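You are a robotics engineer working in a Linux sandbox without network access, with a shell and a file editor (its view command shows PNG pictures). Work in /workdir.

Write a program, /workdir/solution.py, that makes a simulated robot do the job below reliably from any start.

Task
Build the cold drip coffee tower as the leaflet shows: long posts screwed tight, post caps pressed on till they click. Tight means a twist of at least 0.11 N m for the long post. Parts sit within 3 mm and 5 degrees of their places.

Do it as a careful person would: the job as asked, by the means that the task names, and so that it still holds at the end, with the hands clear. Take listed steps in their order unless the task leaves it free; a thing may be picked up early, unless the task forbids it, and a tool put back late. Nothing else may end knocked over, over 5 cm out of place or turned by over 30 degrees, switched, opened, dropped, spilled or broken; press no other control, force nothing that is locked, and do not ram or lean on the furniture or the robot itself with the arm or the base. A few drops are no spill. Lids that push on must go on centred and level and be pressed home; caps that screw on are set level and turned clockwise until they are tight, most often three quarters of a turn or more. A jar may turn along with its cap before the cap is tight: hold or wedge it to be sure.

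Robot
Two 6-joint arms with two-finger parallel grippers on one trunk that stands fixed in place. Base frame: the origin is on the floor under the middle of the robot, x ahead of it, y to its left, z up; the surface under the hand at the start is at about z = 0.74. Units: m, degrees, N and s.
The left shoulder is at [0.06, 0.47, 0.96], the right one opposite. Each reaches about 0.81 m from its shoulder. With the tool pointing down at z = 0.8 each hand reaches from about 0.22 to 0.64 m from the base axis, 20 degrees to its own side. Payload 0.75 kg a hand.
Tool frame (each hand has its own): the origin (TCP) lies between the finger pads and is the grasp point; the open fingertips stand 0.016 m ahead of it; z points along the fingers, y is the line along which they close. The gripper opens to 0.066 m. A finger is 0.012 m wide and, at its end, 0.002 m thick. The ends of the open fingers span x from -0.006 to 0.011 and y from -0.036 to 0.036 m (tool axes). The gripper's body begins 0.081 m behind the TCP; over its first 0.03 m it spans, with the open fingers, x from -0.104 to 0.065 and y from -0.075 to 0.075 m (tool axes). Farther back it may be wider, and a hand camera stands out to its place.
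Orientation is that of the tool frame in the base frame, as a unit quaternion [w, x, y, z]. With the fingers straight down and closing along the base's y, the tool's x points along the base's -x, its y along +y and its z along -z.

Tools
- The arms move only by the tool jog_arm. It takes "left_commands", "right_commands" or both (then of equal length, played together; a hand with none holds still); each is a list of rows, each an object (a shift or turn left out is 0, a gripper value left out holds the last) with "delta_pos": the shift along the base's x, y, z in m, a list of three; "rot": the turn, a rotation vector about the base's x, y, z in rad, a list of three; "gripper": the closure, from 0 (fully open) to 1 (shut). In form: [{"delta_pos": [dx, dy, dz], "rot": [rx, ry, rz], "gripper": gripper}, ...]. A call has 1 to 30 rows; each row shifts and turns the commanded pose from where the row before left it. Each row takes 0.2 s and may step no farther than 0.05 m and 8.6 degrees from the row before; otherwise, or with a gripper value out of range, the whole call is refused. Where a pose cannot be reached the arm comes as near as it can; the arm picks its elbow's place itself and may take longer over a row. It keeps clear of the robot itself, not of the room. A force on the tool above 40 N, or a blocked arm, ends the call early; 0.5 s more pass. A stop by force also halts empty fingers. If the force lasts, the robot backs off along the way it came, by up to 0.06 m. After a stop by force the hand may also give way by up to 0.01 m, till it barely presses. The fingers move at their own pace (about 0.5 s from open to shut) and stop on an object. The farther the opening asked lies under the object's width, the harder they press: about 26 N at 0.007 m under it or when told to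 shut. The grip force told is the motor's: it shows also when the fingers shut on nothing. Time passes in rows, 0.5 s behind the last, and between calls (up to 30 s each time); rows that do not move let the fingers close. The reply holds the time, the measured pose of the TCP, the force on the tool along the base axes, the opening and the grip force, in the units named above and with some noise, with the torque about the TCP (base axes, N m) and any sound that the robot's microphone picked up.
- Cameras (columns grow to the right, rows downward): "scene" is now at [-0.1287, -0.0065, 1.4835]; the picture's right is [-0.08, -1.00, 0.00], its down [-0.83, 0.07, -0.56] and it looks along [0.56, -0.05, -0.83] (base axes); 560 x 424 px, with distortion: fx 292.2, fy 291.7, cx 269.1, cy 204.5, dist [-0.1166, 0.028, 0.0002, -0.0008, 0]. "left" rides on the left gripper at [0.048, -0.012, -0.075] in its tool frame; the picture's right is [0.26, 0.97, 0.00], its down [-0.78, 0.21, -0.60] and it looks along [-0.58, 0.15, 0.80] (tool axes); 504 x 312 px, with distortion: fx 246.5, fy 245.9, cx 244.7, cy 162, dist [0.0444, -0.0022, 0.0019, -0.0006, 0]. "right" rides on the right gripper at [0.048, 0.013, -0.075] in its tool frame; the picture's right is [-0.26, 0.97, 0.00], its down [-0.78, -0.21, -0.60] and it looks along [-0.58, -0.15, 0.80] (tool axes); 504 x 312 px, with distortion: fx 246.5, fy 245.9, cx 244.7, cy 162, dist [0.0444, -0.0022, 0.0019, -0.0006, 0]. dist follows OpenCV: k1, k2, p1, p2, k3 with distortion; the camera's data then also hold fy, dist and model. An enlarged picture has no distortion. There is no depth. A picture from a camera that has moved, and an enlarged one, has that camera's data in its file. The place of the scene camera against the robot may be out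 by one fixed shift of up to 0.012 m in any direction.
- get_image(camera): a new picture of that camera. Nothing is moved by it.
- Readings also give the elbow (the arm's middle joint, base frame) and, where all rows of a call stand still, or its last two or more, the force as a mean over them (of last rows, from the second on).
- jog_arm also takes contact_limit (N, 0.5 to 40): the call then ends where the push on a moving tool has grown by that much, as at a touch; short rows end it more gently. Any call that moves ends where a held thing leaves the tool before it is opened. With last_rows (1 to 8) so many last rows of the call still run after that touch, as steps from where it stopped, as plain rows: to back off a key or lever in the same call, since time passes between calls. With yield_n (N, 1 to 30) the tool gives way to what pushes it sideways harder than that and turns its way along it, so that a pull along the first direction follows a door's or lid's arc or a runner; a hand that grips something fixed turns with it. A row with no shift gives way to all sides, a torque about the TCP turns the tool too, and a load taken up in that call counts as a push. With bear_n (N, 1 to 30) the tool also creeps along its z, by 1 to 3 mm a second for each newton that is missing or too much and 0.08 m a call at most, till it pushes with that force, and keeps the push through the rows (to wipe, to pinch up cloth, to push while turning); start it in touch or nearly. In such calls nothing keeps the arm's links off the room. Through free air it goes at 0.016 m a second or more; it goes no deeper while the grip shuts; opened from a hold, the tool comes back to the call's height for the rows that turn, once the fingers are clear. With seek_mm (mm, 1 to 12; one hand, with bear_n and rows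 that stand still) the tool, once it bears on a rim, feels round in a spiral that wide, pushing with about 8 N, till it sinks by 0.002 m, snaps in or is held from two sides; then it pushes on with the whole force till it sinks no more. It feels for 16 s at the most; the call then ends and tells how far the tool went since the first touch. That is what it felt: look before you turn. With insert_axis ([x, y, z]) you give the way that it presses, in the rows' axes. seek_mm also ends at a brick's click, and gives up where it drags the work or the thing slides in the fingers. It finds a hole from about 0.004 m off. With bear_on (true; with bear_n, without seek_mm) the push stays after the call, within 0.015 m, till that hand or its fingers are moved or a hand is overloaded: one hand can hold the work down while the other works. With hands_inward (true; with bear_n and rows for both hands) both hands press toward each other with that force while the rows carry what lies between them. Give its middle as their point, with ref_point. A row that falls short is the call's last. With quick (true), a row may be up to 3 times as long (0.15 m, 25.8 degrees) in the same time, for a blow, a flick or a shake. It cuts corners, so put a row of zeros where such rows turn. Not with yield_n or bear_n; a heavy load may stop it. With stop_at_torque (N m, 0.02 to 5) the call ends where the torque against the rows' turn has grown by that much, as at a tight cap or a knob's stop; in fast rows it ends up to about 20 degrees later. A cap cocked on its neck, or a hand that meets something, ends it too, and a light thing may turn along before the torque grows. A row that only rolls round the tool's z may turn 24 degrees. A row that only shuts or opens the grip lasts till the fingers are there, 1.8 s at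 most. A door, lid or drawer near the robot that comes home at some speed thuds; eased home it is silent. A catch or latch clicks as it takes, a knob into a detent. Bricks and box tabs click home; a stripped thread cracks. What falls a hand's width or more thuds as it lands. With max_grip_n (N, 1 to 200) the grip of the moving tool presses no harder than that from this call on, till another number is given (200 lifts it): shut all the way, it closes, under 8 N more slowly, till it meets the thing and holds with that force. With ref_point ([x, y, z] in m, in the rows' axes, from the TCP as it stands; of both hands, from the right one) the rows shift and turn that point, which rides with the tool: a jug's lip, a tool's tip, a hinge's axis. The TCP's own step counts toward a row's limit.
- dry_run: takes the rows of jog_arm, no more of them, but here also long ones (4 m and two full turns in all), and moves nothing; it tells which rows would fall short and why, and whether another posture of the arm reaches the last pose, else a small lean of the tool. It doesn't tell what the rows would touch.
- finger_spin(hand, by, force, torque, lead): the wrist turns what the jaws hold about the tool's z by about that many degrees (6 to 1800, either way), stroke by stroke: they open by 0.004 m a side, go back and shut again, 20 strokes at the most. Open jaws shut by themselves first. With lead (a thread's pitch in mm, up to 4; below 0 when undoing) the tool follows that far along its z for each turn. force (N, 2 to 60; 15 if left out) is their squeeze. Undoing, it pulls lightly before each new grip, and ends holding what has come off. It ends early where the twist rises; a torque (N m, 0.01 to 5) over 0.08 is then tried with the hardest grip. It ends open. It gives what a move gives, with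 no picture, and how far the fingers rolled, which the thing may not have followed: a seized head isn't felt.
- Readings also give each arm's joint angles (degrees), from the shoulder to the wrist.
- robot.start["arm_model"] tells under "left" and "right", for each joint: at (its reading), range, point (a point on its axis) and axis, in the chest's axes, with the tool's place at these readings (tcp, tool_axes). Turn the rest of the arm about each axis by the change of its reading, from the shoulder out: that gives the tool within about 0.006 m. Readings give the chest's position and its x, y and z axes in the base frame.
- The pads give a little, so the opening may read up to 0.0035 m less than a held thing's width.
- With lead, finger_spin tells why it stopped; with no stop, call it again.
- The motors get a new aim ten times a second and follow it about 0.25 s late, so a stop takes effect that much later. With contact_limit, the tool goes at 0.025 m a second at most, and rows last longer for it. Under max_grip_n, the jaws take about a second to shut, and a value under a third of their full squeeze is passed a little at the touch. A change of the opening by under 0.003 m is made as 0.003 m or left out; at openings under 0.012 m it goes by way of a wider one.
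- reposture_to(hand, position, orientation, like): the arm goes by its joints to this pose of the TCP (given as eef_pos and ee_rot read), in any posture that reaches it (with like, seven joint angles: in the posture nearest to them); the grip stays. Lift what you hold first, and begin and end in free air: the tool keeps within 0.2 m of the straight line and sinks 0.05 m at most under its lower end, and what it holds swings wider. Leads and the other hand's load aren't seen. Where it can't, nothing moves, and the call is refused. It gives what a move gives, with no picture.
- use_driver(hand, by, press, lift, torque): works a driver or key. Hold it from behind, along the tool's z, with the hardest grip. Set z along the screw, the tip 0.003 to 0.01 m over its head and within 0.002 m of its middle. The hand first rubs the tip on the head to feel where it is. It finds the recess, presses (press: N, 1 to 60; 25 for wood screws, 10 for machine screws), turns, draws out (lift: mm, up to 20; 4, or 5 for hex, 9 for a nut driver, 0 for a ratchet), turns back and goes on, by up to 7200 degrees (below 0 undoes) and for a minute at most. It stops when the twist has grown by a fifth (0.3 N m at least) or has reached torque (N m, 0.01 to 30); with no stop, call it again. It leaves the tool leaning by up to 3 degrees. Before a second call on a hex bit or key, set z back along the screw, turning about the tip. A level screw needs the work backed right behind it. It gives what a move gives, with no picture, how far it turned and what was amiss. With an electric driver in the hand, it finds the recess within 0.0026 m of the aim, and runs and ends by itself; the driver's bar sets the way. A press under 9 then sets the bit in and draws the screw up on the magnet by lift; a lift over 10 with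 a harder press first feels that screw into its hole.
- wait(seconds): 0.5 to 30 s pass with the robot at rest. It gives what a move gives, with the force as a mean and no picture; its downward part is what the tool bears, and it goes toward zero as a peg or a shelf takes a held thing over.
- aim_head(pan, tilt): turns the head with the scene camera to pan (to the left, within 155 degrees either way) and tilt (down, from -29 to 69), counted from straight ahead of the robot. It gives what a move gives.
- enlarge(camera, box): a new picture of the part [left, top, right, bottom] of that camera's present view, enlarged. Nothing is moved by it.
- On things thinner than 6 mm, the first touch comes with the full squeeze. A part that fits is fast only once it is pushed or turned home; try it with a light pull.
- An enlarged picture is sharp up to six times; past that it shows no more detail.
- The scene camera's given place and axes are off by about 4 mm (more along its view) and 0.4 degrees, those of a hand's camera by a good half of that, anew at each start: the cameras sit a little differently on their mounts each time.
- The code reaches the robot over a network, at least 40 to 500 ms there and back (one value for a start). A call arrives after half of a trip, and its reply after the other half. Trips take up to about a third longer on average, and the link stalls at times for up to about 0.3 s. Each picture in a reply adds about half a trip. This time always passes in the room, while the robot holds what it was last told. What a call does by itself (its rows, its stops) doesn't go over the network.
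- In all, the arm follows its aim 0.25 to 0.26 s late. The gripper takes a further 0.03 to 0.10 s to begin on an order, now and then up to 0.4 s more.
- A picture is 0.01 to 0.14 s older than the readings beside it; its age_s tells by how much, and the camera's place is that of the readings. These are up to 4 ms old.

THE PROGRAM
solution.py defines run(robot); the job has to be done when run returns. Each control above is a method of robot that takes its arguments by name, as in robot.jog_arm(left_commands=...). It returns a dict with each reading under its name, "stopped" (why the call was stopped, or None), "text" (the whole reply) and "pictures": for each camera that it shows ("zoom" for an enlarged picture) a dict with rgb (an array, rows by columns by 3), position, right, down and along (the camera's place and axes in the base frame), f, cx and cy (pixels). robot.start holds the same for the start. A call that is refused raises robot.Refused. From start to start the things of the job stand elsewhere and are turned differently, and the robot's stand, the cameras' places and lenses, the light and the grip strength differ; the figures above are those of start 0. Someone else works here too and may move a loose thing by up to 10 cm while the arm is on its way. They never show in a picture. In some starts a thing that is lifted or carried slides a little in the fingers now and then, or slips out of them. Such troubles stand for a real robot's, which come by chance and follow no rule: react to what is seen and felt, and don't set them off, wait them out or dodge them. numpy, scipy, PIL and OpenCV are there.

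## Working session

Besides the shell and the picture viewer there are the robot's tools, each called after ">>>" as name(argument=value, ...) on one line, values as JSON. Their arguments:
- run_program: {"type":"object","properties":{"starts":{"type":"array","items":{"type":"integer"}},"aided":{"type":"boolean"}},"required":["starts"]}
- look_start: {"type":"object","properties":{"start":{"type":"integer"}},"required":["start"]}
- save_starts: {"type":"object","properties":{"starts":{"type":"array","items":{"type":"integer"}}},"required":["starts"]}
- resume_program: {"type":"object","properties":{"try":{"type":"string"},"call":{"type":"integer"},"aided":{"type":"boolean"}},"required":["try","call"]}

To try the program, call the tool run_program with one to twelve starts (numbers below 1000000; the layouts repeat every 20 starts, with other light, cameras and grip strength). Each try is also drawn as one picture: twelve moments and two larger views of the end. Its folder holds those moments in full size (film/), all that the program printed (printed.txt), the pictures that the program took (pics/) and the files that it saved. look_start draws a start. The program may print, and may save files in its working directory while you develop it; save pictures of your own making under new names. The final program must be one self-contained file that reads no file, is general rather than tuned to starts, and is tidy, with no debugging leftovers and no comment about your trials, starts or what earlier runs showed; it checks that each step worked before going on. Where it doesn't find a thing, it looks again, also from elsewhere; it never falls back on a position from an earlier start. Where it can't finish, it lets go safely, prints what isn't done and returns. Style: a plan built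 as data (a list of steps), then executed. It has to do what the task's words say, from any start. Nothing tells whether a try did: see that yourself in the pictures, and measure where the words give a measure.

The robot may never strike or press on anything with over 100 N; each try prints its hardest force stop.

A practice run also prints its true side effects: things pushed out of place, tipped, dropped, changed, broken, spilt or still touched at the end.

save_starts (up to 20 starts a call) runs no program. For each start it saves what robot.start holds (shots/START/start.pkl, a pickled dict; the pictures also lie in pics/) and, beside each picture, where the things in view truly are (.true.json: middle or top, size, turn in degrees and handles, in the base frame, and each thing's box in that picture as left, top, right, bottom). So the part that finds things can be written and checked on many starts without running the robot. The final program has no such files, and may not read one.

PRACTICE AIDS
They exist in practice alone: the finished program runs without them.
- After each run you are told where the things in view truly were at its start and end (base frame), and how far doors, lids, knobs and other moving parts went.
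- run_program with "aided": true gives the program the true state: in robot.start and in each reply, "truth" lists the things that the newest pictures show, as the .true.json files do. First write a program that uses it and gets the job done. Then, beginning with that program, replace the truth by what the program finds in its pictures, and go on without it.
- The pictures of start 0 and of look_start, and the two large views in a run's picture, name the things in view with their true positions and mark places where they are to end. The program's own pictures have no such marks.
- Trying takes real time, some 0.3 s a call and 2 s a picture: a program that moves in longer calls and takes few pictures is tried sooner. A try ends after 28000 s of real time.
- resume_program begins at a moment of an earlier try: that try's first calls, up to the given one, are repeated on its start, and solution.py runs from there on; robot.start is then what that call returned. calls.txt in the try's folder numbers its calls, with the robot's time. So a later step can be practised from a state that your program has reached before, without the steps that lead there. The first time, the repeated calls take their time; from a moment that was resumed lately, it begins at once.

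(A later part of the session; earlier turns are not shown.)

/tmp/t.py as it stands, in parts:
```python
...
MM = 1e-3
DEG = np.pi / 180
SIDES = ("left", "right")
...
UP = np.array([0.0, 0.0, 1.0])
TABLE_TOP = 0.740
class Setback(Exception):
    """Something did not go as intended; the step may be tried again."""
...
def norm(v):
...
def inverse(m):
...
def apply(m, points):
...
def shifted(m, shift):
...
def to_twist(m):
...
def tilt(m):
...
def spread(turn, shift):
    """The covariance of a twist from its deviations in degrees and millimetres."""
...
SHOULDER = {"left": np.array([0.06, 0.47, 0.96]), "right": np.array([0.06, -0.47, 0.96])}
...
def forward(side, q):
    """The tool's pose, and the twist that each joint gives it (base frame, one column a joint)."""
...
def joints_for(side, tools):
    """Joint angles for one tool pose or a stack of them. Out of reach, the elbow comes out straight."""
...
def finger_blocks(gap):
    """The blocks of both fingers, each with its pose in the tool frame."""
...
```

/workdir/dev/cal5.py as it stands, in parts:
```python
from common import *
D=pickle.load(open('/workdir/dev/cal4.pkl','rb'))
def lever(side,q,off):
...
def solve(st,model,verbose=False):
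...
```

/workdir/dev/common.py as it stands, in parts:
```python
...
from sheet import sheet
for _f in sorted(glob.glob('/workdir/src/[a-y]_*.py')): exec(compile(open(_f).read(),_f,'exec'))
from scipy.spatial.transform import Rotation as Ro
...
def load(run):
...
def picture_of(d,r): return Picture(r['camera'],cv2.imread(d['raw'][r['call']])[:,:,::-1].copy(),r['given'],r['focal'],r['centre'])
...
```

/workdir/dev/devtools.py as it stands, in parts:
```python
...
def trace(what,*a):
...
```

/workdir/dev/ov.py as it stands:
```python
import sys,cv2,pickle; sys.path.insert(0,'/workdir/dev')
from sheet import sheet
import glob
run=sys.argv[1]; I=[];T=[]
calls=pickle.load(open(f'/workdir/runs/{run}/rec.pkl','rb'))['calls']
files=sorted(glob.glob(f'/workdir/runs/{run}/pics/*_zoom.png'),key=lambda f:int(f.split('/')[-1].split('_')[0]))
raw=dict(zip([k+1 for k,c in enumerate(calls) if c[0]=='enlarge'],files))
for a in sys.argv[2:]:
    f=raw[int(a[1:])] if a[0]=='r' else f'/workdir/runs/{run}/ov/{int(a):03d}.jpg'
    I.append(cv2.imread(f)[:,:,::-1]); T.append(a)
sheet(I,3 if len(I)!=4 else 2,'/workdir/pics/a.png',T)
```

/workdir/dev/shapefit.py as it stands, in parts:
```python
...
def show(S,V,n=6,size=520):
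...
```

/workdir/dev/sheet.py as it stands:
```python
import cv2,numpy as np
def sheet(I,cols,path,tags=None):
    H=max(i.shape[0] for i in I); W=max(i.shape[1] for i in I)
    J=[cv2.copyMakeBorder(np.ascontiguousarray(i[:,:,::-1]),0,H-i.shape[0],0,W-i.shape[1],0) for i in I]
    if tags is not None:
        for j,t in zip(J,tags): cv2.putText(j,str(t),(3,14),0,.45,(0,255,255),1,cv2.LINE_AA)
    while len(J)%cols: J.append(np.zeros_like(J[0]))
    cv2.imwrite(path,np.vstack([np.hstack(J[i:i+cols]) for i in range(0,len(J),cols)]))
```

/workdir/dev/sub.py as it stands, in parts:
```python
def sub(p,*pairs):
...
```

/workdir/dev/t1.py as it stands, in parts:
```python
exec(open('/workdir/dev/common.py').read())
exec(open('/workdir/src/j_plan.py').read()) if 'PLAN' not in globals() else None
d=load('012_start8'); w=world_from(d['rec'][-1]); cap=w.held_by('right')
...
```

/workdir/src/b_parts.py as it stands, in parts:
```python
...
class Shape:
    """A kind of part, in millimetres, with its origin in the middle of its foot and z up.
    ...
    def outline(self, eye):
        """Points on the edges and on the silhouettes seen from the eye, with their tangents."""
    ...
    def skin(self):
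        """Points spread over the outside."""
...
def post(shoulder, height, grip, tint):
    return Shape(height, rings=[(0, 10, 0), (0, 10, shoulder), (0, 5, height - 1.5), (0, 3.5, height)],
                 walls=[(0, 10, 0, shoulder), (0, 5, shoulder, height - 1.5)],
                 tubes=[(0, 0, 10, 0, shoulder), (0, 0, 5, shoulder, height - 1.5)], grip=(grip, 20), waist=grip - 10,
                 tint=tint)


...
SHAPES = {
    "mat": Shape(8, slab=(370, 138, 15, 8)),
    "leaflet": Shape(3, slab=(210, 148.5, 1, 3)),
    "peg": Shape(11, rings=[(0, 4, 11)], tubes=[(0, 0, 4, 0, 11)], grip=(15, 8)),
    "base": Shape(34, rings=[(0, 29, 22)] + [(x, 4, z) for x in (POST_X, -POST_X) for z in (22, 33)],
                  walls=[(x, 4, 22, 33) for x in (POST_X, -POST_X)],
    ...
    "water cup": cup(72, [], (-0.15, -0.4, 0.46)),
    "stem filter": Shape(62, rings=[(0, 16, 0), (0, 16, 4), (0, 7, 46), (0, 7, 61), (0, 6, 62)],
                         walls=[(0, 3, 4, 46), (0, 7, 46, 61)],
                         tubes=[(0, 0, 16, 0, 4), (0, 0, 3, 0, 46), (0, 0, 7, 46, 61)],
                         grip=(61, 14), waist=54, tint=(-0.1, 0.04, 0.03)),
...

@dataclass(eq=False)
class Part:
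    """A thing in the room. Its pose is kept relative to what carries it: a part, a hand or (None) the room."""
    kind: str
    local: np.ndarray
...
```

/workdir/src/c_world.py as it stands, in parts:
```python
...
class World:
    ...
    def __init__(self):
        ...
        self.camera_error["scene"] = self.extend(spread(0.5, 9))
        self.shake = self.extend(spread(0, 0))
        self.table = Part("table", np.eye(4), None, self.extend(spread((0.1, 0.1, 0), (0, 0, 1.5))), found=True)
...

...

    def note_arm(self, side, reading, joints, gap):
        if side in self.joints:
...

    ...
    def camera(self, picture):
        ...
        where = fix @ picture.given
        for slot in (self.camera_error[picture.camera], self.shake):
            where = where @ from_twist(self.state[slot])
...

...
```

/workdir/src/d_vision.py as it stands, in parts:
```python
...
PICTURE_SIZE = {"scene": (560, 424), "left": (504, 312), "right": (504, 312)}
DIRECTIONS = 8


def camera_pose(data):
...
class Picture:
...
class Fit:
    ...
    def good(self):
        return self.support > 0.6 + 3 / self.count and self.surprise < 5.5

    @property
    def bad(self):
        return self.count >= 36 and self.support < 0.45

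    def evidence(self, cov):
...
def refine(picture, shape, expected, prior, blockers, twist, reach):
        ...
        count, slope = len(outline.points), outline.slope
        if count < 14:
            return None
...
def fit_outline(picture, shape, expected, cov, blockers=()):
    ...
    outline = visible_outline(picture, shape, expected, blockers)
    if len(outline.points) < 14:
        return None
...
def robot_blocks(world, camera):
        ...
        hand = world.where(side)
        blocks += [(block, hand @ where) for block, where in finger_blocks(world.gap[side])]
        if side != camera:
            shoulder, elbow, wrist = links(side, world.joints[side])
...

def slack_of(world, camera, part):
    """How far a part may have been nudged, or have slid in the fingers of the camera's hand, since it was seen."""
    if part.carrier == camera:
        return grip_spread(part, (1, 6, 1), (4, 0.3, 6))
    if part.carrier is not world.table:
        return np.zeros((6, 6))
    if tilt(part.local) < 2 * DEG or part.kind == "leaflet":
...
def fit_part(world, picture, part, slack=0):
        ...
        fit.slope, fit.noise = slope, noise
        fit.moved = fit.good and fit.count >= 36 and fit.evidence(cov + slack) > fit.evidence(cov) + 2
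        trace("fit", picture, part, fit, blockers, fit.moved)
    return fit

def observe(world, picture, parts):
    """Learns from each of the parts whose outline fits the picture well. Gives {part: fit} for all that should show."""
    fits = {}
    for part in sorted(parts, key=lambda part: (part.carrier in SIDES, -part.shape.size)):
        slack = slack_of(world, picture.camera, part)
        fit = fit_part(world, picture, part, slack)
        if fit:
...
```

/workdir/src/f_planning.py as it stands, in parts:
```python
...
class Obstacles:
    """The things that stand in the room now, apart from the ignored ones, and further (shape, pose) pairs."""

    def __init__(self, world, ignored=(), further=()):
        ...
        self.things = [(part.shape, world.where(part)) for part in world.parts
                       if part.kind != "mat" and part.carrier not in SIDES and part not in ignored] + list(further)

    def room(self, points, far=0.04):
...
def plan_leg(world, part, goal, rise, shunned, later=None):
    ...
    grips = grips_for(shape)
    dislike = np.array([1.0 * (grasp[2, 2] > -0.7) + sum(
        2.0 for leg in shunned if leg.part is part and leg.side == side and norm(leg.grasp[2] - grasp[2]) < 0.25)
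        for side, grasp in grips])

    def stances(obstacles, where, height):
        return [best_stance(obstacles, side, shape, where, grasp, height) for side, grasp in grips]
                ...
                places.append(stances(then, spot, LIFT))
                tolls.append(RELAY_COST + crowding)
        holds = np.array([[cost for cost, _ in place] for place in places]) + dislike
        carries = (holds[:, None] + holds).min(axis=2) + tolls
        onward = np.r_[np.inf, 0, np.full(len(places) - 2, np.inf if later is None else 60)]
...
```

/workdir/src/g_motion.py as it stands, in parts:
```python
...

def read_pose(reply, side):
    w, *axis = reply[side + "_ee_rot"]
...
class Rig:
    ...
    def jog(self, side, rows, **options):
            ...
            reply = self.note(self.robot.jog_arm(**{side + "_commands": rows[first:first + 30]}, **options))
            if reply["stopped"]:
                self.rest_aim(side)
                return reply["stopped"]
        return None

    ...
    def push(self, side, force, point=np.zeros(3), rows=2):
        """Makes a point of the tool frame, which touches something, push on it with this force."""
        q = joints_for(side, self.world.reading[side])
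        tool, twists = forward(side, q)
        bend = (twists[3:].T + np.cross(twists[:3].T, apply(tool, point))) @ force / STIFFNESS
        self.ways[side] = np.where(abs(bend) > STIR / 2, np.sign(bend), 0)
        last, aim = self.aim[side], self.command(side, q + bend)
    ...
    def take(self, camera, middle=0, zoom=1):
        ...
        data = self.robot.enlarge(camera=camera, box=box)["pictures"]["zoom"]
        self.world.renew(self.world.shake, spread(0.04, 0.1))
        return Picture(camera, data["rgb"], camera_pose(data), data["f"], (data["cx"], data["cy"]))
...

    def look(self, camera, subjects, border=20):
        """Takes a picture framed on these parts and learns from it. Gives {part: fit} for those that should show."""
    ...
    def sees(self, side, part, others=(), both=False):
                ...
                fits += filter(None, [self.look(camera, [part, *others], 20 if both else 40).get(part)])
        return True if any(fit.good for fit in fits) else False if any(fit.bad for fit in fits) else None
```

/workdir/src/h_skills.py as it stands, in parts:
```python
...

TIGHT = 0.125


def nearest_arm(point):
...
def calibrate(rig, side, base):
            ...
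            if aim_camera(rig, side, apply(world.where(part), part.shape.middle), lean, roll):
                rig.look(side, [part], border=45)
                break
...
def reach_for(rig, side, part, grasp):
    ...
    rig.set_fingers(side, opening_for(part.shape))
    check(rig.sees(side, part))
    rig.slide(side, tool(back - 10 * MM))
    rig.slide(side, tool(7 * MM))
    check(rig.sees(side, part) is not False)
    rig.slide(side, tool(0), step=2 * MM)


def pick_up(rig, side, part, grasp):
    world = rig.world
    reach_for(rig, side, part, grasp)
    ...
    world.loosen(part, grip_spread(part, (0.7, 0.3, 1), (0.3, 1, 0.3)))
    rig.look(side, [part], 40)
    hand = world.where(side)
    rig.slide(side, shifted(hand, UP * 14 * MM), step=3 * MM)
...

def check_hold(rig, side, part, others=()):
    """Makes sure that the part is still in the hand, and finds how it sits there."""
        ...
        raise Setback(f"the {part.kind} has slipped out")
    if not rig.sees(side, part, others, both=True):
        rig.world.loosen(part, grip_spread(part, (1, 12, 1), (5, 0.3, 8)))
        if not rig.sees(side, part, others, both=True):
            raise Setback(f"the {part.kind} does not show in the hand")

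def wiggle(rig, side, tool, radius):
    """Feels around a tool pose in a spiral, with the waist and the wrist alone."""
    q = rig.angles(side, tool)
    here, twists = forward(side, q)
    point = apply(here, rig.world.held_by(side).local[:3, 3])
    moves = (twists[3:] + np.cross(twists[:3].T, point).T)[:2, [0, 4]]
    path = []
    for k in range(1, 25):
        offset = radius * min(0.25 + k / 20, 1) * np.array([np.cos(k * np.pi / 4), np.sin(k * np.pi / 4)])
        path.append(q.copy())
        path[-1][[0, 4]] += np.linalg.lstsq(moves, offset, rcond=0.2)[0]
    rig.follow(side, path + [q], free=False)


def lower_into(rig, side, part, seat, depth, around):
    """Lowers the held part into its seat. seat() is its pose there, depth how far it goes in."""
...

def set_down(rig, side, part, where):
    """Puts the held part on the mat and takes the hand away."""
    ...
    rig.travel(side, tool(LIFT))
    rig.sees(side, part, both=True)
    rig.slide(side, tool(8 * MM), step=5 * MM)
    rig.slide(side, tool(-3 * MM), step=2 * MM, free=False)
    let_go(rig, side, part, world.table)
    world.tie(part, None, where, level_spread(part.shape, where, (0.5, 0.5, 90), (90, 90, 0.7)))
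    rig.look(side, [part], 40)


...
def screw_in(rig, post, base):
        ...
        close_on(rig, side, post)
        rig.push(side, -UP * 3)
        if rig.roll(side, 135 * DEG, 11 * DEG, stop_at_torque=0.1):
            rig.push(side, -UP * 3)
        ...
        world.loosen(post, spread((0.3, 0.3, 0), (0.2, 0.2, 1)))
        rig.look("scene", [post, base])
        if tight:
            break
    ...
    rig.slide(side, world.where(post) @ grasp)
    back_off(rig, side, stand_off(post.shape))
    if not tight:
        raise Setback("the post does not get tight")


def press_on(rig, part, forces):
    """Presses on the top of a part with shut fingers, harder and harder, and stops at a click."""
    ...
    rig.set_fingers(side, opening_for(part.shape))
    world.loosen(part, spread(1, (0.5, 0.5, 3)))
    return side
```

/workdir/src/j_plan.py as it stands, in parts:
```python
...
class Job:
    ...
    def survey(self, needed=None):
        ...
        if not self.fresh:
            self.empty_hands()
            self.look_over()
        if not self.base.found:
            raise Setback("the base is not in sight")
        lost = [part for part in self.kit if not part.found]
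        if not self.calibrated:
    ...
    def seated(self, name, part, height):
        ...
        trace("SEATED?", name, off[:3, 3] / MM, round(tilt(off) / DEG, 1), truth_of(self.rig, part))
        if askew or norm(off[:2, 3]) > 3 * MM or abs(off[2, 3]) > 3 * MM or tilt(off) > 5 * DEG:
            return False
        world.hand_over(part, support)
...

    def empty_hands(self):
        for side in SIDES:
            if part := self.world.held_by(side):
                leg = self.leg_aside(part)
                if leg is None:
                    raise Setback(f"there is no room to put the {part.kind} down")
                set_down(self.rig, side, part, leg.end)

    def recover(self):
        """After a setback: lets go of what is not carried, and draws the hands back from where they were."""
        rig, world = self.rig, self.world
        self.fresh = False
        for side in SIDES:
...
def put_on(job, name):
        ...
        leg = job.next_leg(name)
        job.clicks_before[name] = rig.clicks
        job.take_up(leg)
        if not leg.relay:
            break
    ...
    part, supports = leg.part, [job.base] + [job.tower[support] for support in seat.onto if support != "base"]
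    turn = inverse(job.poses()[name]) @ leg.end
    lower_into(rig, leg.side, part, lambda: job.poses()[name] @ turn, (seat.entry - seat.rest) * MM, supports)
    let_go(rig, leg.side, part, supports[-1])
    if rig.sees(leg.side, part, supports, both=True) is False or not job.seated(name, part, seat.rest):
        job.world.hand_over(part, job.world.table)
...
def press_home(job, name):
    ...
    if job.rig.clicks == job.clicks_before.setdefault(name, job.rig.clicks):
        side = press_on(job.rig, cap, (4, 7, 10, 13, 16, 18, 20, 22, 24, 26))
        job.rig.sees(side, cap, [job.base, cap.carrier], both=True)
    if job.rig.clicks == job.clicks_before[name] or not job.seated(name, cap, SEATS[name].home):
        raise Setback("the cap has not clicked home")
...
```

```bash
cd /workdir; cat dev/sub.py; cat > /tmp/ed1.py <<'E'
import sys; sys.path.insert(0,'/workdir/dev')
from sub import sub
S='/workdir/src/'
sub(S+'b_parts.py',
('''    return Shape(height, rings=[(0, 10, 0), (0, 10, shoulder), (0, 5, height - 1.5), (0, 3.5, height)],
                 walls=[(0, 10, 0, shoulder), (0, 5, shoulder, height - 1.5)],
                 tubes=[(0, 0, 10, 0, shoulder), (0, 0, 5, shoulder, height - 1.5)], grip=(grip, 20), waist=grip - 10,
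                 tint=tint)
''','''    return Shape(height, rings=[(0, 9.9, 0), (0, 9.9, shoulder), (0, 4.95, height - 1.5), (0, 3.5, height)],
                 walls=[(0, 9.9, 0, shoulder), (0, 4.95, shoulder, height - 1.5)],
                 tubes=[(0, 0, 9.9, 0, shoulder), (0, 0, 4.95, shoulder, height - 1.5)],
                 grip=(grip, 20), waist=grip - 10, tint=tint)
'''),
('''rings=[(0, 16, 0), (0, 16, 4), (0, 7, 46), (0, 7, 61), (0, 6, 62)],
                         walls=[(0, 3, 4, 46), (0, 7, 46, 61)],
                         tubes=[(0, 0, 16, 0, 4), (0, 0, 3, 0, 46), (0, 0, 7, 46, 61)],''',
'''rings=[(0, 14.5, 0), (0, 16, 1.5), (0, 16, 6), (0, 7, 46), (0, 7, 61), (0, 6, 62)],
                         walls=[(0, 2.5, 8, 46), (0, 7, 46, 61)],
                         tubes=[(0, 0, 14.5, 0, 6), (0, 0, 16, 1.5, 6), (0, 0, 2.5, 0, 46), (0, 0, 7, 46, 61)],'''),
('''

@dataclass(eq=False)
class Part:''','''TRUNK = [(Shape(135, slab=(600, 100, 1, 135)), pose([0.078, 0, TABLE_TOP], UP * 90 * DEG))] + [
    (Shape(260, rings=[(0, 110, 260)], tubes=[(0, 0, 110, 0, 260)]), pose([*SHOULDER[side][:2], TABLE_TOP]))
    for side in SIDES]


@dataclass(eq=False)
class Part:'''))
sub(S+'c_world.py',
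('self.shake = self.extend(spread(0, 0))','self.shake = {camera: self.extend(spread(0, 0)) for camera in self.camera_error}'),
('(self.camera_error[picture.camera], self.shake)','(self.camera_error[picture.camera], self.shake[picture.camera])'))
sub(S+'d_vision.py',
('''        return self.support > 0.6 + 3 / self.count and self.surprise < 5.5
''','''        return self.support > 0.6 + 3 / self.count and self.surprise < (5.5 if self.count >= MANY else 3.5)
'''),
('''        return self.count >= 36 and self.support < 0.45
''','''        return self.count >= MANY and self.support < 0.6 - 5 / self.count
'''),
('DIRECTIONS = 8\n','DIRECTIONS = 8\nFEW, MANY = 14, 36\n'),
('if count < 14:','if count < FEW:'),
('if len(outline.points) < 14:','if len(outline.points) < FEW:'),
('''def slack_of(world, camera, part):
    """How far a part may have been nudged, or have slid in the fingers of the camera's hand, since it was seen."""
    if part.carrier == camera:
        return grip_spread(part, (1, 6, 1), (4, 0.3, 6))
    if part.carrier is not world.table:
''','''def slack_of(world, camera, part, subject):
    """How far a part may have been nudged, or have slid in the fingers of the camera's hand, since it was seen.

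    What a hand's camera shows beside its subject serves as a landmark and gets no slack."""
    if part.carrier == camera:
        return grip_spread(part, (1, 6, 1), (4, 0.3, 6))
    if part.carrier is not world.table or (camera in SIDES and part is not subject):
'''),
('''        fit.moved = fit.good and fit.count >= 36 and fit.evidence(cov + slack) > fit.evidence(cov) + 2
''','''        fit.moved = fit.good and fit.count >= MANY and fit.evidence(cov + slack) > fit.evidence(cov) + 2
        if not fit.moved:
            twist = to_twist(inverse(expected) @ fit.where)
            weight = np.linalg.solve(np.eye(6) + fit.information @ cov, fit.information)
            fit.surprise = np.sqrt(abs(twist @ weight @ twist))
'''),
('''def observe(world, picture, parts):
    """Learns from each of the parts whose outline fits the picture well. Gives {part: fit} for all that should show."""
    fits = {}
    for part in sorted(parts, key=lambda part: (part.carrier in SIDES, -part.shape.size)):
        slack = slack_of(world, picture.camera, part)
''','''def observe(world, picture, parts, subject=None):
    """Learns from each of the parts whose outline fits the picture well. Gives {part: fit} for all that should show."""
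    fits, into_camera = {}, inverse(world.camera(picture)[0])

    def rank(part):
        points = apply(into_camera @ world.where(part), part.shape.edge_points)
        return part.carrier in SIDES, -part.shape.size * picture.shows(picture.pixels(points)).mean() ** 2

    for part in sorted(parts, key=rank):
        slack = slack_of(world, picture.camera, part, subject)
'''))
sub(S+'f_planning.py',
('''    """The things that stand in the room now, apart from the ignored ones, and further (shape, pose) pairs."""
''','''    """The robot's trunk, the things in the room apart from the ignored ones, and further (shape, pose) pairs."""
'''),
('''                       if part.kind != "mat" and part.carrier not in SIDES and part not in ignored] + list(further)
''','''                       if part.kind != "mat" and part.carrier not in SIDES and part not in ignored] + [*TRUNK, *further]
'''),
('''    dislike = np.array([1.0 * (grasp[2, 2] > -0.7) + sum(
        2.0 for leg in shunned if leg.part is part and leg.side == side and norm(leg.grasp[2] - grasp[2]) < 0.25)
        for side, grasp in grips])

''','''    failed = [leg for leg in shunned if leg.part is part]

    def dislike(side, grasp):
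        sideways, foot_unseen = grasp[2, 2] > -0.7, inverse(grasp)[0, 3] > 0.03
        tried = sum(leg.side == side and norm(leg.grasp[2] - grasp[2]) < 0.25 for leg in failed)
        return 1.0 * sideways + 1.0 * foot_unseen + 2.0 * tried

'''),
('''                tolls.append(RELAY_COST + crowding)
        holds = np.array([[cost for cost, _ in place] for place in places]) + dislike
''','''                tolls.append(RELAY_COST + crowding + 4.0 * sum(norm((leg.end - spot)[:3, 3]) < 0.04 for leg in failed))
        holds = np.array([[cost for cost, _ in place] for place in places]) + [dislike(*grip) for grip in grips]
'''))
sub(S+'g_motion.py',
('''            if reply["stopped"]:
                self.rest_aim(side)
                return reply["stopped"]
''','''            trouble = reply["stopped"] or next((key for key in reply if "out of reach" in key), None)
            if trouble:
                self.rest_aim(side)
                return trouble
'''),
('''        q = joints_for(side, self.world.reading[side])
        tool, twists = forward(side, q)
        bend = (twists[3:].T + np.cross(twists[:3].T, apply(tool, point))) @ force / STIFFNESS
''','''        q = joints_for(side, self.world.reading[side])
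        bend = levers(side, q, point) @ force / STIFFNESS
'''),
('''def read_pose(reply, side):''','''def levers(side, q, point):
    """How each joint moves a point of the tool frame, one row a joint."""
    tool, twists = forward(side, q)
    return twists[3:].T + np.cross(twists[:3].T, apply(tool, point))


def read_pose(reply, side):'''),
('self.world.renew(self.world.shake, spread(0.04, 0.1))','self.world.renew(self.world.shake[camera], spread(0.04, 0.1))'))
p=S+'g_motion.py'; t=open(p).read(); i=t.index('    def look(self, camera, subjects')
t=t[:i]+'''    def close_up(self, camera, subjects, border):
        """A picture framed on these parts."""
        size = np.array(PICTURE_SIZE[camera])
        points = np.vstack([apply(self.world.where(part), part.shape.skin()) for part in subjects])
        pixels = np.clip(self.plain_pixels(camera, points), 0, size)
        low, high = pixels.min(axis=0), pixels.max(axis=0)
        zoom = np.clip((size / (high - low + 2 * border)).min(), *((4.5, 6) if camera == "scene" else (1, 2.5)))
        return self.take(camera, (low + high) / 2, zoom)

    def sees(self, side, part, supports=(), border=30):
        """Looks at a part, and at those that are to bear it, from the head and from the hand.

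        True if it is where it should be, False if it is not, None if too little of it shows to tell."""
        world, subjects = self.world, [part, *supports]
        far = self.close_up("scene", subjects, border)
        from_far = observe(world, far, [subject for subject in subjects if subject.carrier != side])
        trace("look", self, far, subjects)
        if supports and supports[0] in from_far and from_far[supports[0]].bad:
            raise Setback(f"the {supports[0].kind} is not where it was")
        near = self.close_up(side, subjects, border)
        from_near = observe(world, near, [other for other in world.parts if other.shape.tint], part)
        trace("look", self, near, subjects)
        if part.carrier == side:
            from_far = observe(world, far, [part])
            trace("look", self, far, subjects)
        fits = [fits[part] for fits in (from_far, from_near) if part in fits]
        return False if any(fit.bad for fit in fits[-1:]) else any(fit.good for fit in fits) or None
'''
open(p,'w').write(t)
E
python3 /tmp/ed1.py; for r in runs/015_start[0149]; do grep -o '![*][a-z]*:[0-9.]*/[0-9]*/[0-9.]*' $r/log.txt | tr '\n' ' '; echo; done
```

```text
def sub(p,*pairs):
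    p='/workdir/'+p; s=open(p).read()
    for a,b in pairs:
        assert a in s,(p,a); s=s.replace(a,b)
    open(p,'w').write(s)
!*waterc:0.44/16/0.9 
!*longpo:0.64/65/0.7 !*longpo:0.64/25/3.7 !*longpo:0.65/57/2.3 !*longpo:0.41/23/0.6 !*shelf:0.89/161/6.2 !*filter:0.15/171/2.7 !*filter:0.27/87/1.3 !*filter:0.62/134/2.8 !*filter:0.40/105/0.9 !*filter:0.58/135/2.3 !*filter:0.59/136/2.8 !*longpo:0.69/26/1.2 !*shortp:0.64/28/0.7 !*waterc:0.62/16/1.3 
!*longpo:0.20/75/1.8 !*longpo:0.49/39/0.7 !*longpo:0.58/30/2.1 !*longpo:0.69/32/1.7 !*shelf:0.53/71/2.6 !*waterc:0.35/26/2.7 
!*longpo:0.53/17/1.1 !*filter:0.30/127/0.9 !*filter:0.41/99/2.5 !*shortp:0.59/22/1.2 !*waterc:0.56/16/0.4 Traceback (most recent call last):
  File "/tmp/ed1.py", line 4, in <module>
    sub(S+'b_parts.py',
    ~~~^^^^^^^^^^^^^^^^
    ('''    return Shape(height, rings=[(0, 10, 0), (0, 10, shoulder), (0, 5, height - 1.5), (0, 3.5, height)],
    ^^^^^^^^^^^^^^^^^^^^^^^^^^^^^^^^^^^^^^^^^^^^^^^^^^^^^^^^^^^^^^^^^^^^^^^^^^^^^^^^^^^^^^^^^^^^^^^^^^^^^^^^^^^
    ...<22 lines>...
    @dataclass(eq=False)
    ^^^^^^^^^^^^^^^^^^^^
    class Part:'''))
    ^^^^^^^^^^^^^^^^
  File "/workdir/dev/sub.py", line 2, in sub
    p='/workdir/'+p; s=open(p).read()
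                       ~~~~^^^
FileNotFoundError: [Errno 2] No such file or directory: '/workdir//workdir/src/b_parts.py'
```

```bash
cd /workdir; sed -i "s#^S='/workdir/src/'#S='src/'#; s#^p=S+'g_motion.py'#p='/workdir/src/g_motion.py'#" /tmp/ed1.py; python3 /tmp/ed1.py; grep -A2 -B1 '![*]longpo:0.20/75\|![*]longpo:0.49/39\|![*]shelf:0.53/71' runs/015_start4/log.txt | grep look | cut -c1-200; grep -A2 -B1 '![*]filter:0.30/127\|![*]filter:0.41/99' runs/015_start9/log.txt | grep look| cut -c1-200
```

```text
[184 269] look left 250 base:0.84/72/0.8 longpo:0.97/16/1.5 *longpo:0.85/47/0.9
[185 269] look scene 1686 !*longpo:0.20/75/1.8
[187 273] look left 250 *base:1.00/17/0.3 lid:0.86/128/0.5 MOVED *longpo:0.91/50/1.2
[188 273] look scene 1327 *base:0.97/202/0.5 !*longpo:0.49/39/0.7
[190 275] look left 250 *base:0.89/27/1.0 lid:0.86/102/0.5 *longpo:0.88/52/1.0
[404 564] look left 382 *base:1.00/17/0.1 !*shelf:0.53/71/2.6 longpo:0.82/33/0.4 waterc:1.00/18/0.8 *filter:0.97/131/0.5 stemfi:0.84/19/0.9
[405 564] look scene 1312 *base:1.00/124/0.1 *shelf:0.99/136/4.6 *filter:0.96/54/2.4
[410 636] look left 348 shelf:0.99/68/2.4 longpo:0.75/36/1.4 !*filter:0.30/127/0.9 *stemfi:0.98/85/1.4 lid:0.86/37/1.2
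[411 636] look scene 1287 *base:1.00/119/0.5 !*filter:0.41/99/2.5 *stemfi:0.98/64/1.7
```

```bash
cd /workdir; python3 dev/ov.py 015_start4 184 185 188 404 >/dev/null; cp pics/a.png pics/b.png; python3 dev/ov.py 015_start9 410 411 > /dev/null; python3 - <<'E'
import cv2,numpy as np
a,b=cv2.imread('/workdir/pics/a.png'),cv2.imread('/workdir/pics/b.png')
w=max(a.shape[1],b.shape[1]); cv2.imwrite('/workdir/pics/a.png',np.vstack([cv2.copyMakeBorder(i,0,0,0,w-i.shape[1],0) for i in (b,a)]))
E
grep -A12 '^\[411 ' runs/015_start9/log.txt | cut -c1-220 | grep -v move | head; sed -n '/^\[396 /,/^\[409 /p' runs/015_start9/log.txt | grep -v move | cut -c1-200
```

```text
[411 636] look scene 1287 *base:1.00/119/0.5 !*filter:0.41/99/2.5 *stemfi:0.98/64/1.7
[411 636] SEATED? stem filter [-0.4   2.19  0.05] 0.5 stem filter true [0.431, -0.035, 0.887] tilt 0 yaw 49.0 est-true [5.1 2.9 2.7] tilt 0.5
[411 636] STEP put on: first short post cpu 54
[420 642] look scene 1400 mat:0.94/125/0.5 leafle:0.94/50/2.1 base:1.00/115/0.5 shelf:1.00/250/0.1 shelf:0.99/131/3.5 longpo:0.91/46/0.7 longpo:0.87/46/0.6 shortp:0.93/98/0.5 shortp:0.93/98/1.2 waterc:0.93/168/0.3 carafe
[420 642] SURVEY lost [] tower 7 base [438 -33 766] | shelf [452 343 755] t4 | short p [ 501 -263  795] | short p [ 501 -203  795] | cap [386 192 759] | cap [332 268 759] | water c [ 445 -289  785] | lid [ 388 -203  763]
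[420 642] SEATED? first short post [-299.78  -65.35 -124.88] 0.1 short post true [0.495, -0.265, 0.794] tilt 0 yaw -90.0 est-true [6.3 1.9 1. ] tilt 0.1
[420 642] SEATED? first short post [-239.78  -64.69 -124.93] 0.5 short post true [0.494, -0.205, 0.794] tilt 0 yaw -90.0 est-true [7. 2. 1.] tilt 0.5
[420 642] LEG short post right  cost 1.4 grasp lean 30 from [ 501. -203.  749.] [ 21.  38.  90.  39.  48. -95.] to [439.  37. 874.] [52. 39. 60.  5. 51. -9.]
[423 653] look right 365 base:0.95/78/1.5 MOVED shortp:0.95/56/0.8 MOVED *shortp:0.91/83/1.2 lid:0.94/33/0.3
[426 657] look right 269 !shelf:0.64/22/0.2 shortp:0.98/54/1.1 *shortp:0.88/83/0.8 lid:0.93/29/0.3
[396 608] look left 298 shelf:1.00/35/1.6 longpo:0.91/34/1.1 *filter:0.95/79/1.8 *stemfi:0.89/126/1.2
[397 608] look scene 1286 *base:1.00/121/0.5 *filter:0.96/118/0.4 *stemfi:0.93/99/1.2
[400 613] aligned [-0.13 -0.13 -0.   -0.26 -0.31 53.49]
[401 615] stage 44 [ 0.08  0.08  0.42 -0.06  1.26 45.5 ]
[402 618] stage 32 [-0.08  0.17  0.45 -0.34  0.96 36.1 ]
[403 621] stage 12 [-0.29  0.33  0.25 -0.92  1.45 17.18]
[404 625] stage -5 [-0.4   0.03  0.14  0.26  2.31  1.9 ]
[405 631] wiggled [-0.81  0.01 -0.28 -1.48 -0.91  1.09]
```

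View /workdir/pics/a.png

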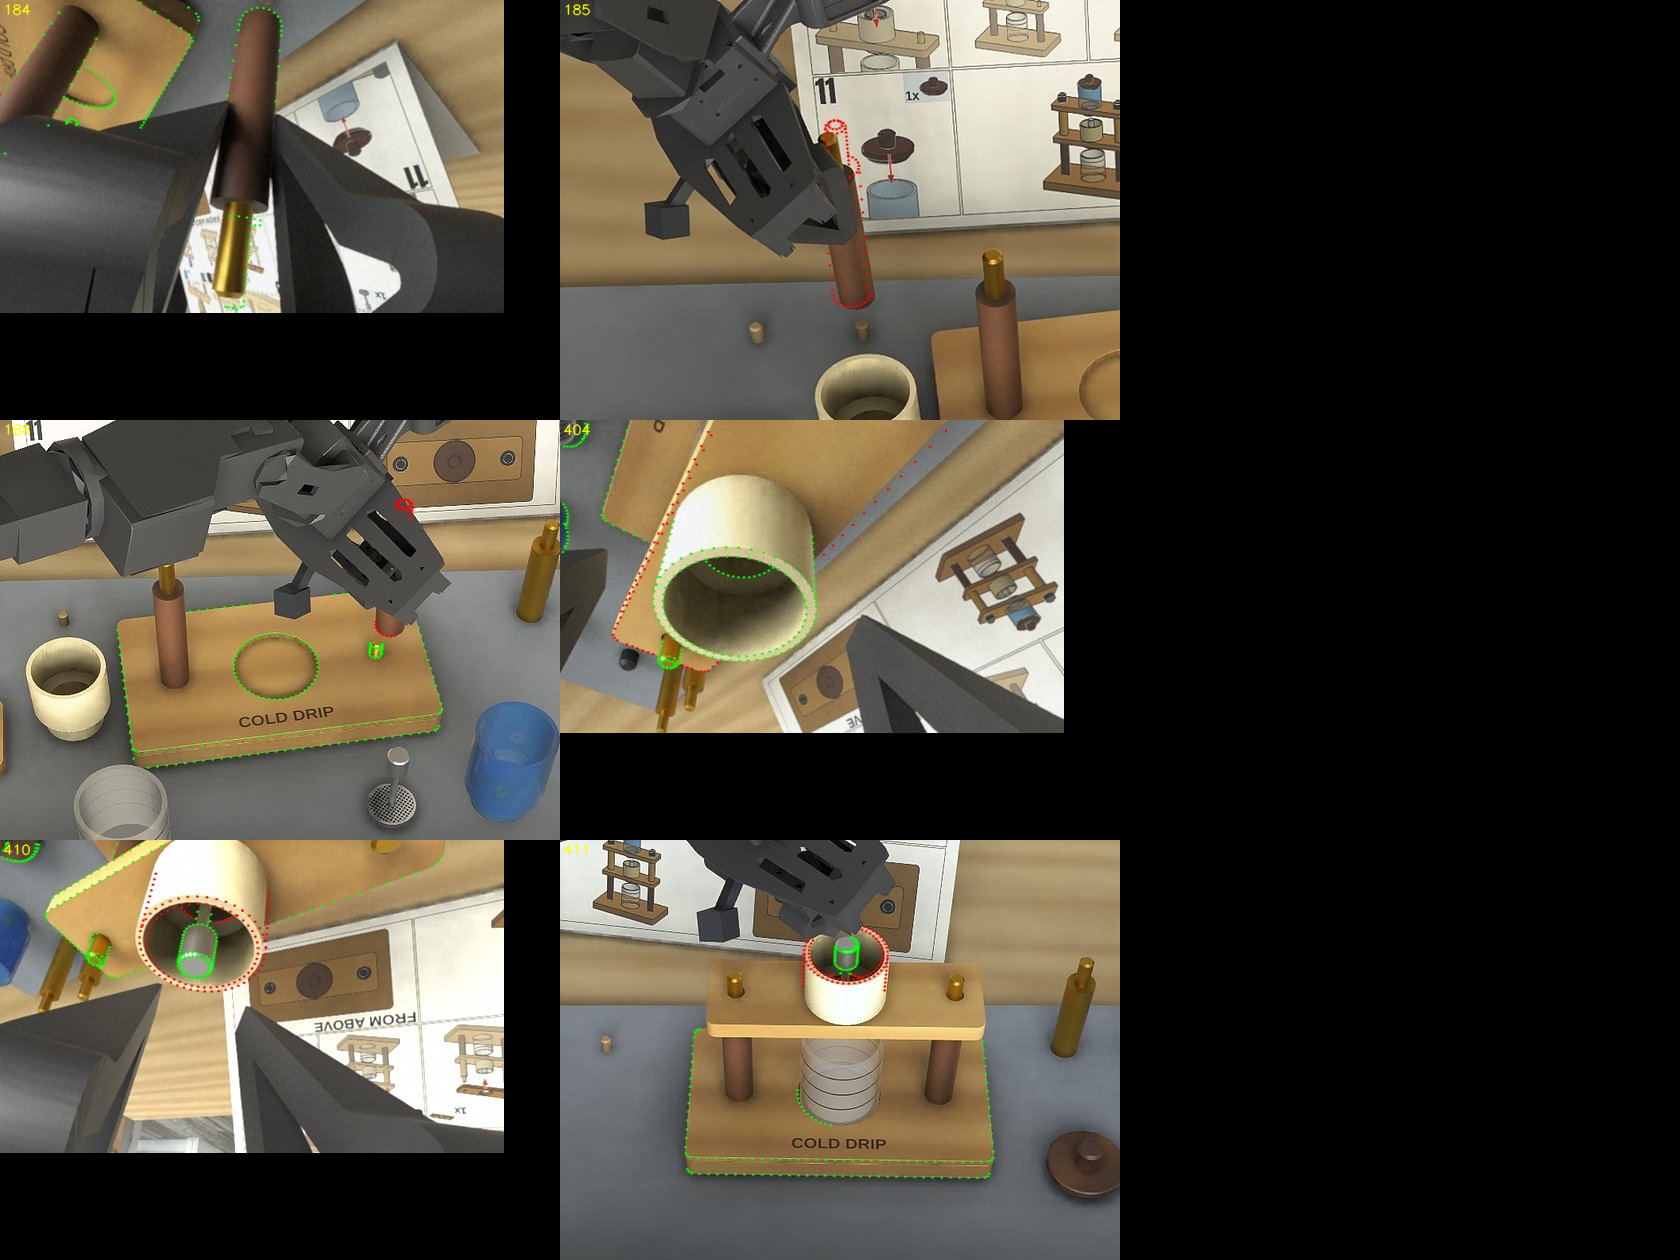

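```bash
cd /workdir/dev; cat > /tmp/fb.py <<'E'
import sys; sys.path.insert(0,'/workdir/dev')
from common import *
import collections
R=collections.defaultdict(list)
for run in ['015_start0','015_start4','015_start9','015_start1']:
    d=load(run)
    for r in d['rec']:
        if r['camera']=='scene' or r['call'] not in d['raw']: continue
        for i,wh,sup,cnt,good in r['fits']:
            if i>=0 and r['parts'][i][2]==r['camera'] and good:
                k=r['parts'][i][0]; pic=picture_of(d,r); hand=r['cam']@inverse(r['given'])@r['reading'][r['camera']]; row=[]
                for extra in (0,3,5,7):
                    bl=blockers_among([(b,hand@m) for b,m in finger_blocks(r['gap'][r['camera']]+extra*MM)],r['cam'],SHAPES[k],r['cam']@wh)
                    f=fit_outline(pic,SHAPES[k],wh,spread(.5,.5),bl); row+=[f.count,f.support] if f else [0,0]
                R[k].append(row)
for k,v in R.items(): print(k,len(v),np.mean(v,0),np.min(v,0))
E
python3 /tmp/fb.py
```

```text
cap 35 [54.97  0.94 66.03  0.94 71.8   0.93 75.46  0.93] [42.    0.72 60.    0.77 60.    0.72 62.    0.76]
long post 38 [67.71  0.91 83.53  0.9  91.05  0.9  92.47  0.9 ] [48.    0.6  68.    0.62 82.    0.61 78.    0.61]
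carafe 16 [124.94   0.89 128.69   0.9  131.88   0.9  133.75   0.9 ] [121.     0.81 123.     0.81 127.     0.82 130.     0.82]
shelf 33 [146.39   0.95 149.97   0.95 151.58   0.95 153.39   0.95] [137.     0.87 141.     0.88 142.     0.88 142.     0.88]
filter cup 14 [142.21   0.95 149.57   0.95 154.93   0.95 155.64   0.95] [134.     0.9  138.     0.89 141.     0.88 141.     0.88]
stem filter 16 [123.75   0.95 144.56   0.94 151.31   0.94 160.62   0.93] [120.     0.89 141.     0.9  146.     0.9  150.     0.89]
short post 32 [71.06  0.92 85.84  0.91 92.66  0.91 95.72  0.91] [50.    0.8  70.    0.75 81.    0.76 81.    0.75]
water cup 16 [138.     0.91 145.06   0.91 148.38   0.91 150.     0.91] [133.     0.78 141.     0.8  146.     0.81 148.     0.8 ]
lid 16 [131.     0.92 146.     0.92 153.25   0.92 159.44   0.91] [121.     0.86 138.     0.85 143.     0.86 147.     0.84]
```

```bash
cd /workdir; cat > /tmp/ed2.py <<'E'
import sys; sys.path.insert(0,'/workdir/dev')
from sub import sub
S='src/'
sub(S+'d_vision.py',
('''        blocks += [(block, hand @ where) for block, where in finger_blocks(world.gap[side])]
''','''        gap = world.gap[side] + (5 if world.held_by(side) else 1) * MM
        blocks += [(block, hand @ where) for block, where in finger_blocks(gap)]
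'''),
('''    """How far a part may have been nudged, or have slid in the fingers of the camera's hand, since it was seen.
''','''    """How far a part may have been nudged, or have slid in the fingers, since it was seen.
'''),
('    if part.carrier == camera:\n','    if part.carrier in SIDES:\n'))
sub(S+'c_world.py',
('''    def note_arm(self''','''    def jostle(self):
        """Allows for the play in the tower, whose parts may shift a little whenever it is touched."""
        for part in self.parts:
            if part.carrier not in (*SIDES, self.table) and part.kind != "long post":
                self.loosen(part, spread(0.3, (0.6, 0.6, 0.1)))

    def note_arm(self'''))
sub(S+'g_motion.py',
('''        return False if any(fit.bad for fit in fits[-1:]) else any(fit.good for fit in fits) or None
''','''        return True if any(fit.good for fit in fits) else False if any(fit.bad for fit in fits) else None
'''))
sub(S+'h_skills.py',
('rig.look(side, [part], border=45)','rig.sees(side, part, border=45)'),
('''    rig.look(side, [part], 40)
    hand = world.where(side)''','''    rig.sees(side, part)
    hand = world.where(side)'''),
('''def check_hold(rig, side, part, others=()):''','''def check_hold(rig, side, part, supports=()):'''),
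('''    if not rig.sees(side, part, others, both=True):
        rig.world.loosen(part, grip_spread(part, (1, 12, 1), (5, 0.3, 8)))
        if not rig.sees(side, part, others, both=True):
''','''    if not rig.sees(side, part, supports):
        rig.world.loosen(part, grip_spread(part, (1, 12, 1), (5, 0.3, 8)))
        if not rig.sees(side, part, supports):
'''),
('''    """Feels around a tool pose in a spiral, with the waist and the wrist alone."""
    q = rig.angles(side, tool)
    here, twists = forward(side, q)
    point = apply(here, rig.world.held_by(side).local[:3, 3])
    moves = (twists[3:] + np.cross(twists[:3].T, point).T)[:2, [0, 4]]
    path = []
    for k in range(1, 25):
        offset = radius * min(0.25 + k / 20, 1) * np.array([np.cos(k * np.pi / 4), np.sin(k * np.pi / 4)])
        path.append(q.copy())
        path[-1][[0, 4]] += np.linalg.lstsq(moves, offset, rcond=0.2)[0]
''','''    """Pushes the held part gently down and feels around a tool pose in a spiral, by the waist and the wrist."""
    q = rig.angles(side, tool)
    moves = levers(side, q, rig.world.held_by(side).local[:3, 3])
    q = q + moves @ (-UP * GENTLE_PUSH) / STIFFNESS
    path = []
    for k in range(1, 25):
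        offset = radius * min(0.25 + k / 20, 1) * np.array([np.cos(k * np.pi / 4), np.sin(k * np.pi / 4)])
        path.append(q.copy())
        path[-1][[0, 4]] += np.linalg.lstsq(moves[[0, 4], :2].T, offset, rcond=0.2)[0]
'''),
('TIGHT = 0.125\n','TIGHT = 0.125\nGENTLE_PUSH = 3.0\n'),
('rig.push(side, -UP * 3)\n        if rig.roll','rig.push(side, -UP * GENTLE_PUSH)\n        if rig.roll'),
('rig.push(side, -UP * 3)\n            tight','rig.push(side, -UP * GENTLE_PUSH)\n            tight'),
('''        rig.look("scene", [post, base])
        if tight:''','''        if tight:'''),
('''    back_off(rig, side, stand_off(post.shape))
    if not tight:''','''    back_off(rig, side, stand_off(post.shape))
    rig.sees(side, post, [base])
    if not tight:'''),
('''    rig.sees(side, part, both=True)
    rig.set_fingers(side, 0)''','''    if rig.sees(side, part, [base]) is False:
        raise Setback(f"the {part.kind} is not where it was")
    rig.set_fingers(side, 0)'''),
('def press_on(rig, part, forces):','def press_on(rig, part, base, forces):'),
('''    world.loosen(part, spread(1, (0.5, 0.5, 3)))
    return side''','''    world.loosen(part, spread(1, (0.5, 0.5, 3)))
    world.jostle()
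    rig.sees(side, part, [base, part.carrier])'''),
('''    rig.sees(side, part, both=True)
    rig.slide(side, tool(8 * MM), step=5 * MM)
    rig.slide(side, tool(-3 * MM), step=2 * MM, free=False)
    let_go(rig, side, part, world.table)
    world.tie(part, None, where, level_spread(part.shape, where, (0.5, 0.5, 90), (90, 90, 0.7)))
    rig.look(side, [part], 40)
''','''    rig.sees(side, part)
    rig.slide(side, tool(8 * MM), step=5 * MM)
    rig.slide(side, tool(-3 * MM), step=2 * MM, free=False)
    if (world.where(part) - where)[2, 3] > 3 * MM:
        raise Setback(f"the {part.kind} does not come down on the mat")
    let_go(rig, side, part, world.table)
    world.tie(part, None, where, level_spread(part.shape, where, (0.5, 0.5, 90), (90, 90, 0.7)))
    rig.sees(side, part)
'''))
p='/workdir/src/h_skills.py'; t=open(p).read(); i=t.index('def lower_into('); j=t.index('def set_down(')
t=t[:i]+'''def fits_seat(where, seat):
    """Whether a part at this pose sits in the seat as closely as the task asks."""
    off = inverse(seat) @ where
    return norm(off[:2, 3]) < 3 * MM and abs(off[2, 3]) < 3 * MM and tilt(off) < 5 * DEG


def lower_into(rig, side, part, seat, depth, supports):
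    """Lowers the held part into its seat. seat() is its pose there, depth how far it goes in."""
    world = rig.world

    def tool(height):
        return shifted(seat(), UP * height) @ inverse(part.local)

    def height():
        return (world.where(part) - seat())[2, 3]

    def sinks_to(stage):
        rig.slide(side, tool(stage), step=2 * MM, free=False)
        trace("stage", round(stage / MM), to_twist(inverse(seat()) @ world.where(part)) / U)
        enough = min(stage + 8 * MM, depth - 3 * MM) if stage > 0 else 1.8 * MM
        for radius in (2.5 * MM, 4.5 * MM):
            if height() > enough:
                wiggle(rig, side, tool(height()), radius)
                trace("wiggled", to_twist(inverse(seat()) @ world.where(part)) / U)
                enough = depth - 3 * MM if stage > 0 else 2.5 * MM
        return height() < enough

    rig.travel(side, tool(depth + 20 * MM))
    check_hold(rig, side, part, supports)
    for _ in range(3):
        rig.slide(side, tool(depth + 9 * MM), step=3 * MM)
        check_hold(rig, side, part, supports)
        for above in (6, 3):
            rig.slide(side, tool(depth + above * MM), step=2 * MM)
        rig.home_in(side, tool(depth + 2.5 * MM), part.local[:3, 3], upright=2.5 * MM, tries=3)
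        trace("aligned", to_twist(inverse(seat()) @ world.where(part)) / U)
        down = all(map(sinks_to, [depth - sunk for sunk in (8 * MM, 20 * MM, 40 * MM) if sunk < depth] + [-5 * MM]))
        world.jostle()
        if down:
            relax(rig, side)
            rig.sees(side, part, supports)
            trace("down", to_twist(inverse(seat()) @ world.where(part)) / U)
            if fits_seat(world.where(part), seat()):
                return
    rig.slide(side, tool(depth + 9 * MM), step=3 * MM)
    raise Setback(f"the {part.kind} does not go into its place")


'''+t[j:]
open(p,'w').write(t)
sub(S+'j_plan.py',
('''        if askew or norm(off[:2, 3]) > 3 * MM or abs(off[2, 3]) > 3 * MM or tilt(off) > 5 * DEG:
''','''        if askew or not fits_seat(world.where(part), wanted):
'''),
('''        job.clicks_before[name] = rig.clicks
        job.take_up(leg)
''','''        turn = inverse(job.poses()[name]) @ leg.end
        job.clicks_before[name] = rig.clicks
        job.take_up(leg)
'''),
('''    turn = inverse(job.poses()[name]) @ leg.end
    lower_into''','''    lower_into'''),
('rig.sees(leg.side, part, supports, both=True)','rig.sees(leg.side, part, supports)'),
('''        side = press_on(job.rig, cap, (4, 7, 10, 13, 16, 18, 20, 22, 24, 26))
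        job.rig.sees(side, cap, [job.base, cap.carrier], both=True)
''','''        press_on(job.rig, cap, job.base, (4, 7, 10, 13, 16, 18, 20, 22, 24, 26))
'''),
('''            self.empty_hands()
            self.look_over()
''','''            self.look_over()
            if self.empty_hands():
                self.look_over()
'''),
('''    def empty_hands(self):
        for side in SIDES:
            if part := self.world.held_by(side):
                leg = self.leg_aside(part)
                if leg is None:
                    raise Setback(f"there is no room to put the {part.kind} down")
                set_down(self.rig, side, part, leg.end)
''','''    def empty_hands(self):
        """Puts down what the hands hold, and tells whether they held anything."""
        held = list(filter(None, map(self.world.held_by, SIDES)))
        for part in held:
            leg = self.leg_aside(part)
            if leg is None:
                raise Setback(f"there is no room to put the {part.kind} down")
            self.shunned.append(leg)
            set_down(self.rig, leg.side, part, leg.end)
            self.shunned.pop()
        return bool(held)
'''))
E
python3 /tmp/ed2.py; grep -n "both=\|rig.look\|\.look(" src/*.py; cat dev/t4.py
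```

```text
exec(open('/workdir/dev/common.py').read())
cv2.setNumThreads(1)
STOCK=["base","shelf","shelf","carafe","water cup","filter cup","lid","long post","long post","short post","short post","stem filter","cap","cap"]
T=[]
def trace(what,*a):
    if what=='tint': T.append(a)
    if what=='board': print(a[0],round(a[1],2),end=' ')
tints={}
if 'notint' in sys.argv:
    for k in STOCK: SHAPES[k].tint=(0,0,0)
    TINT_TOLERANCE=TINT_TOLERANCE*0+9
for k in [a for a in sys.argv[1:] if a.isdigit()]:
    pic,plain,o=overview('013_start'+k); w=World(); t0=time.time()
    for h in SIDES: w.note_arm(h,*[x[h] for x in o['arms']])
    for kind in ('mat','leaflet'): find_board(w,plain,w.add(kind))
    if not w.of_kind('mat'): print(k,'NO MAT'); continue
    f=observe(w,pic,w.parts); sup=[(p.kind,round(x.support,2),x.count) for p,x in f.items()]
    area=apply(w.where(w.of_kind('mat')[0]),MAT_AREA)
    for kind in STOCK: find(w,pic,w.add(kind),area)
    for p in w.stock:
        if not p.found and p.kind in STOCK: find(w,pic,p,area,True)
    f=observe(w,pic,w.parts)
    out=[]
    for p in w.stock:
        if not p.found: out.append('LOST '+p.kind); continue
        W=w.where(p); c=apply(W,p.shape.middle); ts=[t for t in o['truth'] if KIND.get(t['name'],t['name'])==p.kind]
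        if not ts: continue
        t=min(ts,key=lambda t:norm(c-t['centre'])); e=(c-t['centre'])/MM
        if p.kind=='mat': e0=e*[1,1,0]
        e=e-e0; x=f.get(p)
        out.append('%s%s %.0f,%.0f,%.0f t%.0f/%d s%.2f/%d'%('BAD ' if norm(e)>12 and p.kind!='leaflet' else '',p.kind.replace(' ','')[:6],*e,tilt(W)/DEG,t['tilt'],x.support if x else 0,x.count if x else 0))
        if x and norm(e)<12 and p.kind in STOCK: tints.setdefault(p.kind,[]).append(tint_of(w,pic,p.shape,x.where))
    print(k,'%.0fs'%(time.time()-t0),np.round(e0),' | '.join(out if 'v' in sys.argv else [x for x in out if x[:3] in('BAD','LOS','mat','lea')]),flush=True)
    pickle.dump([(p.kind,w.where(p)) for p in w.parts],open(f'/workdir/dev/found{k}.pkl','wb'))
if 'notint' in sys.argv:
  for kk,v in tints.items(): v=np.array(v); print('%-12s'%kk,len(v),'mean',v.mean(0),'min',v.min(0),'max',v.max(0))
```

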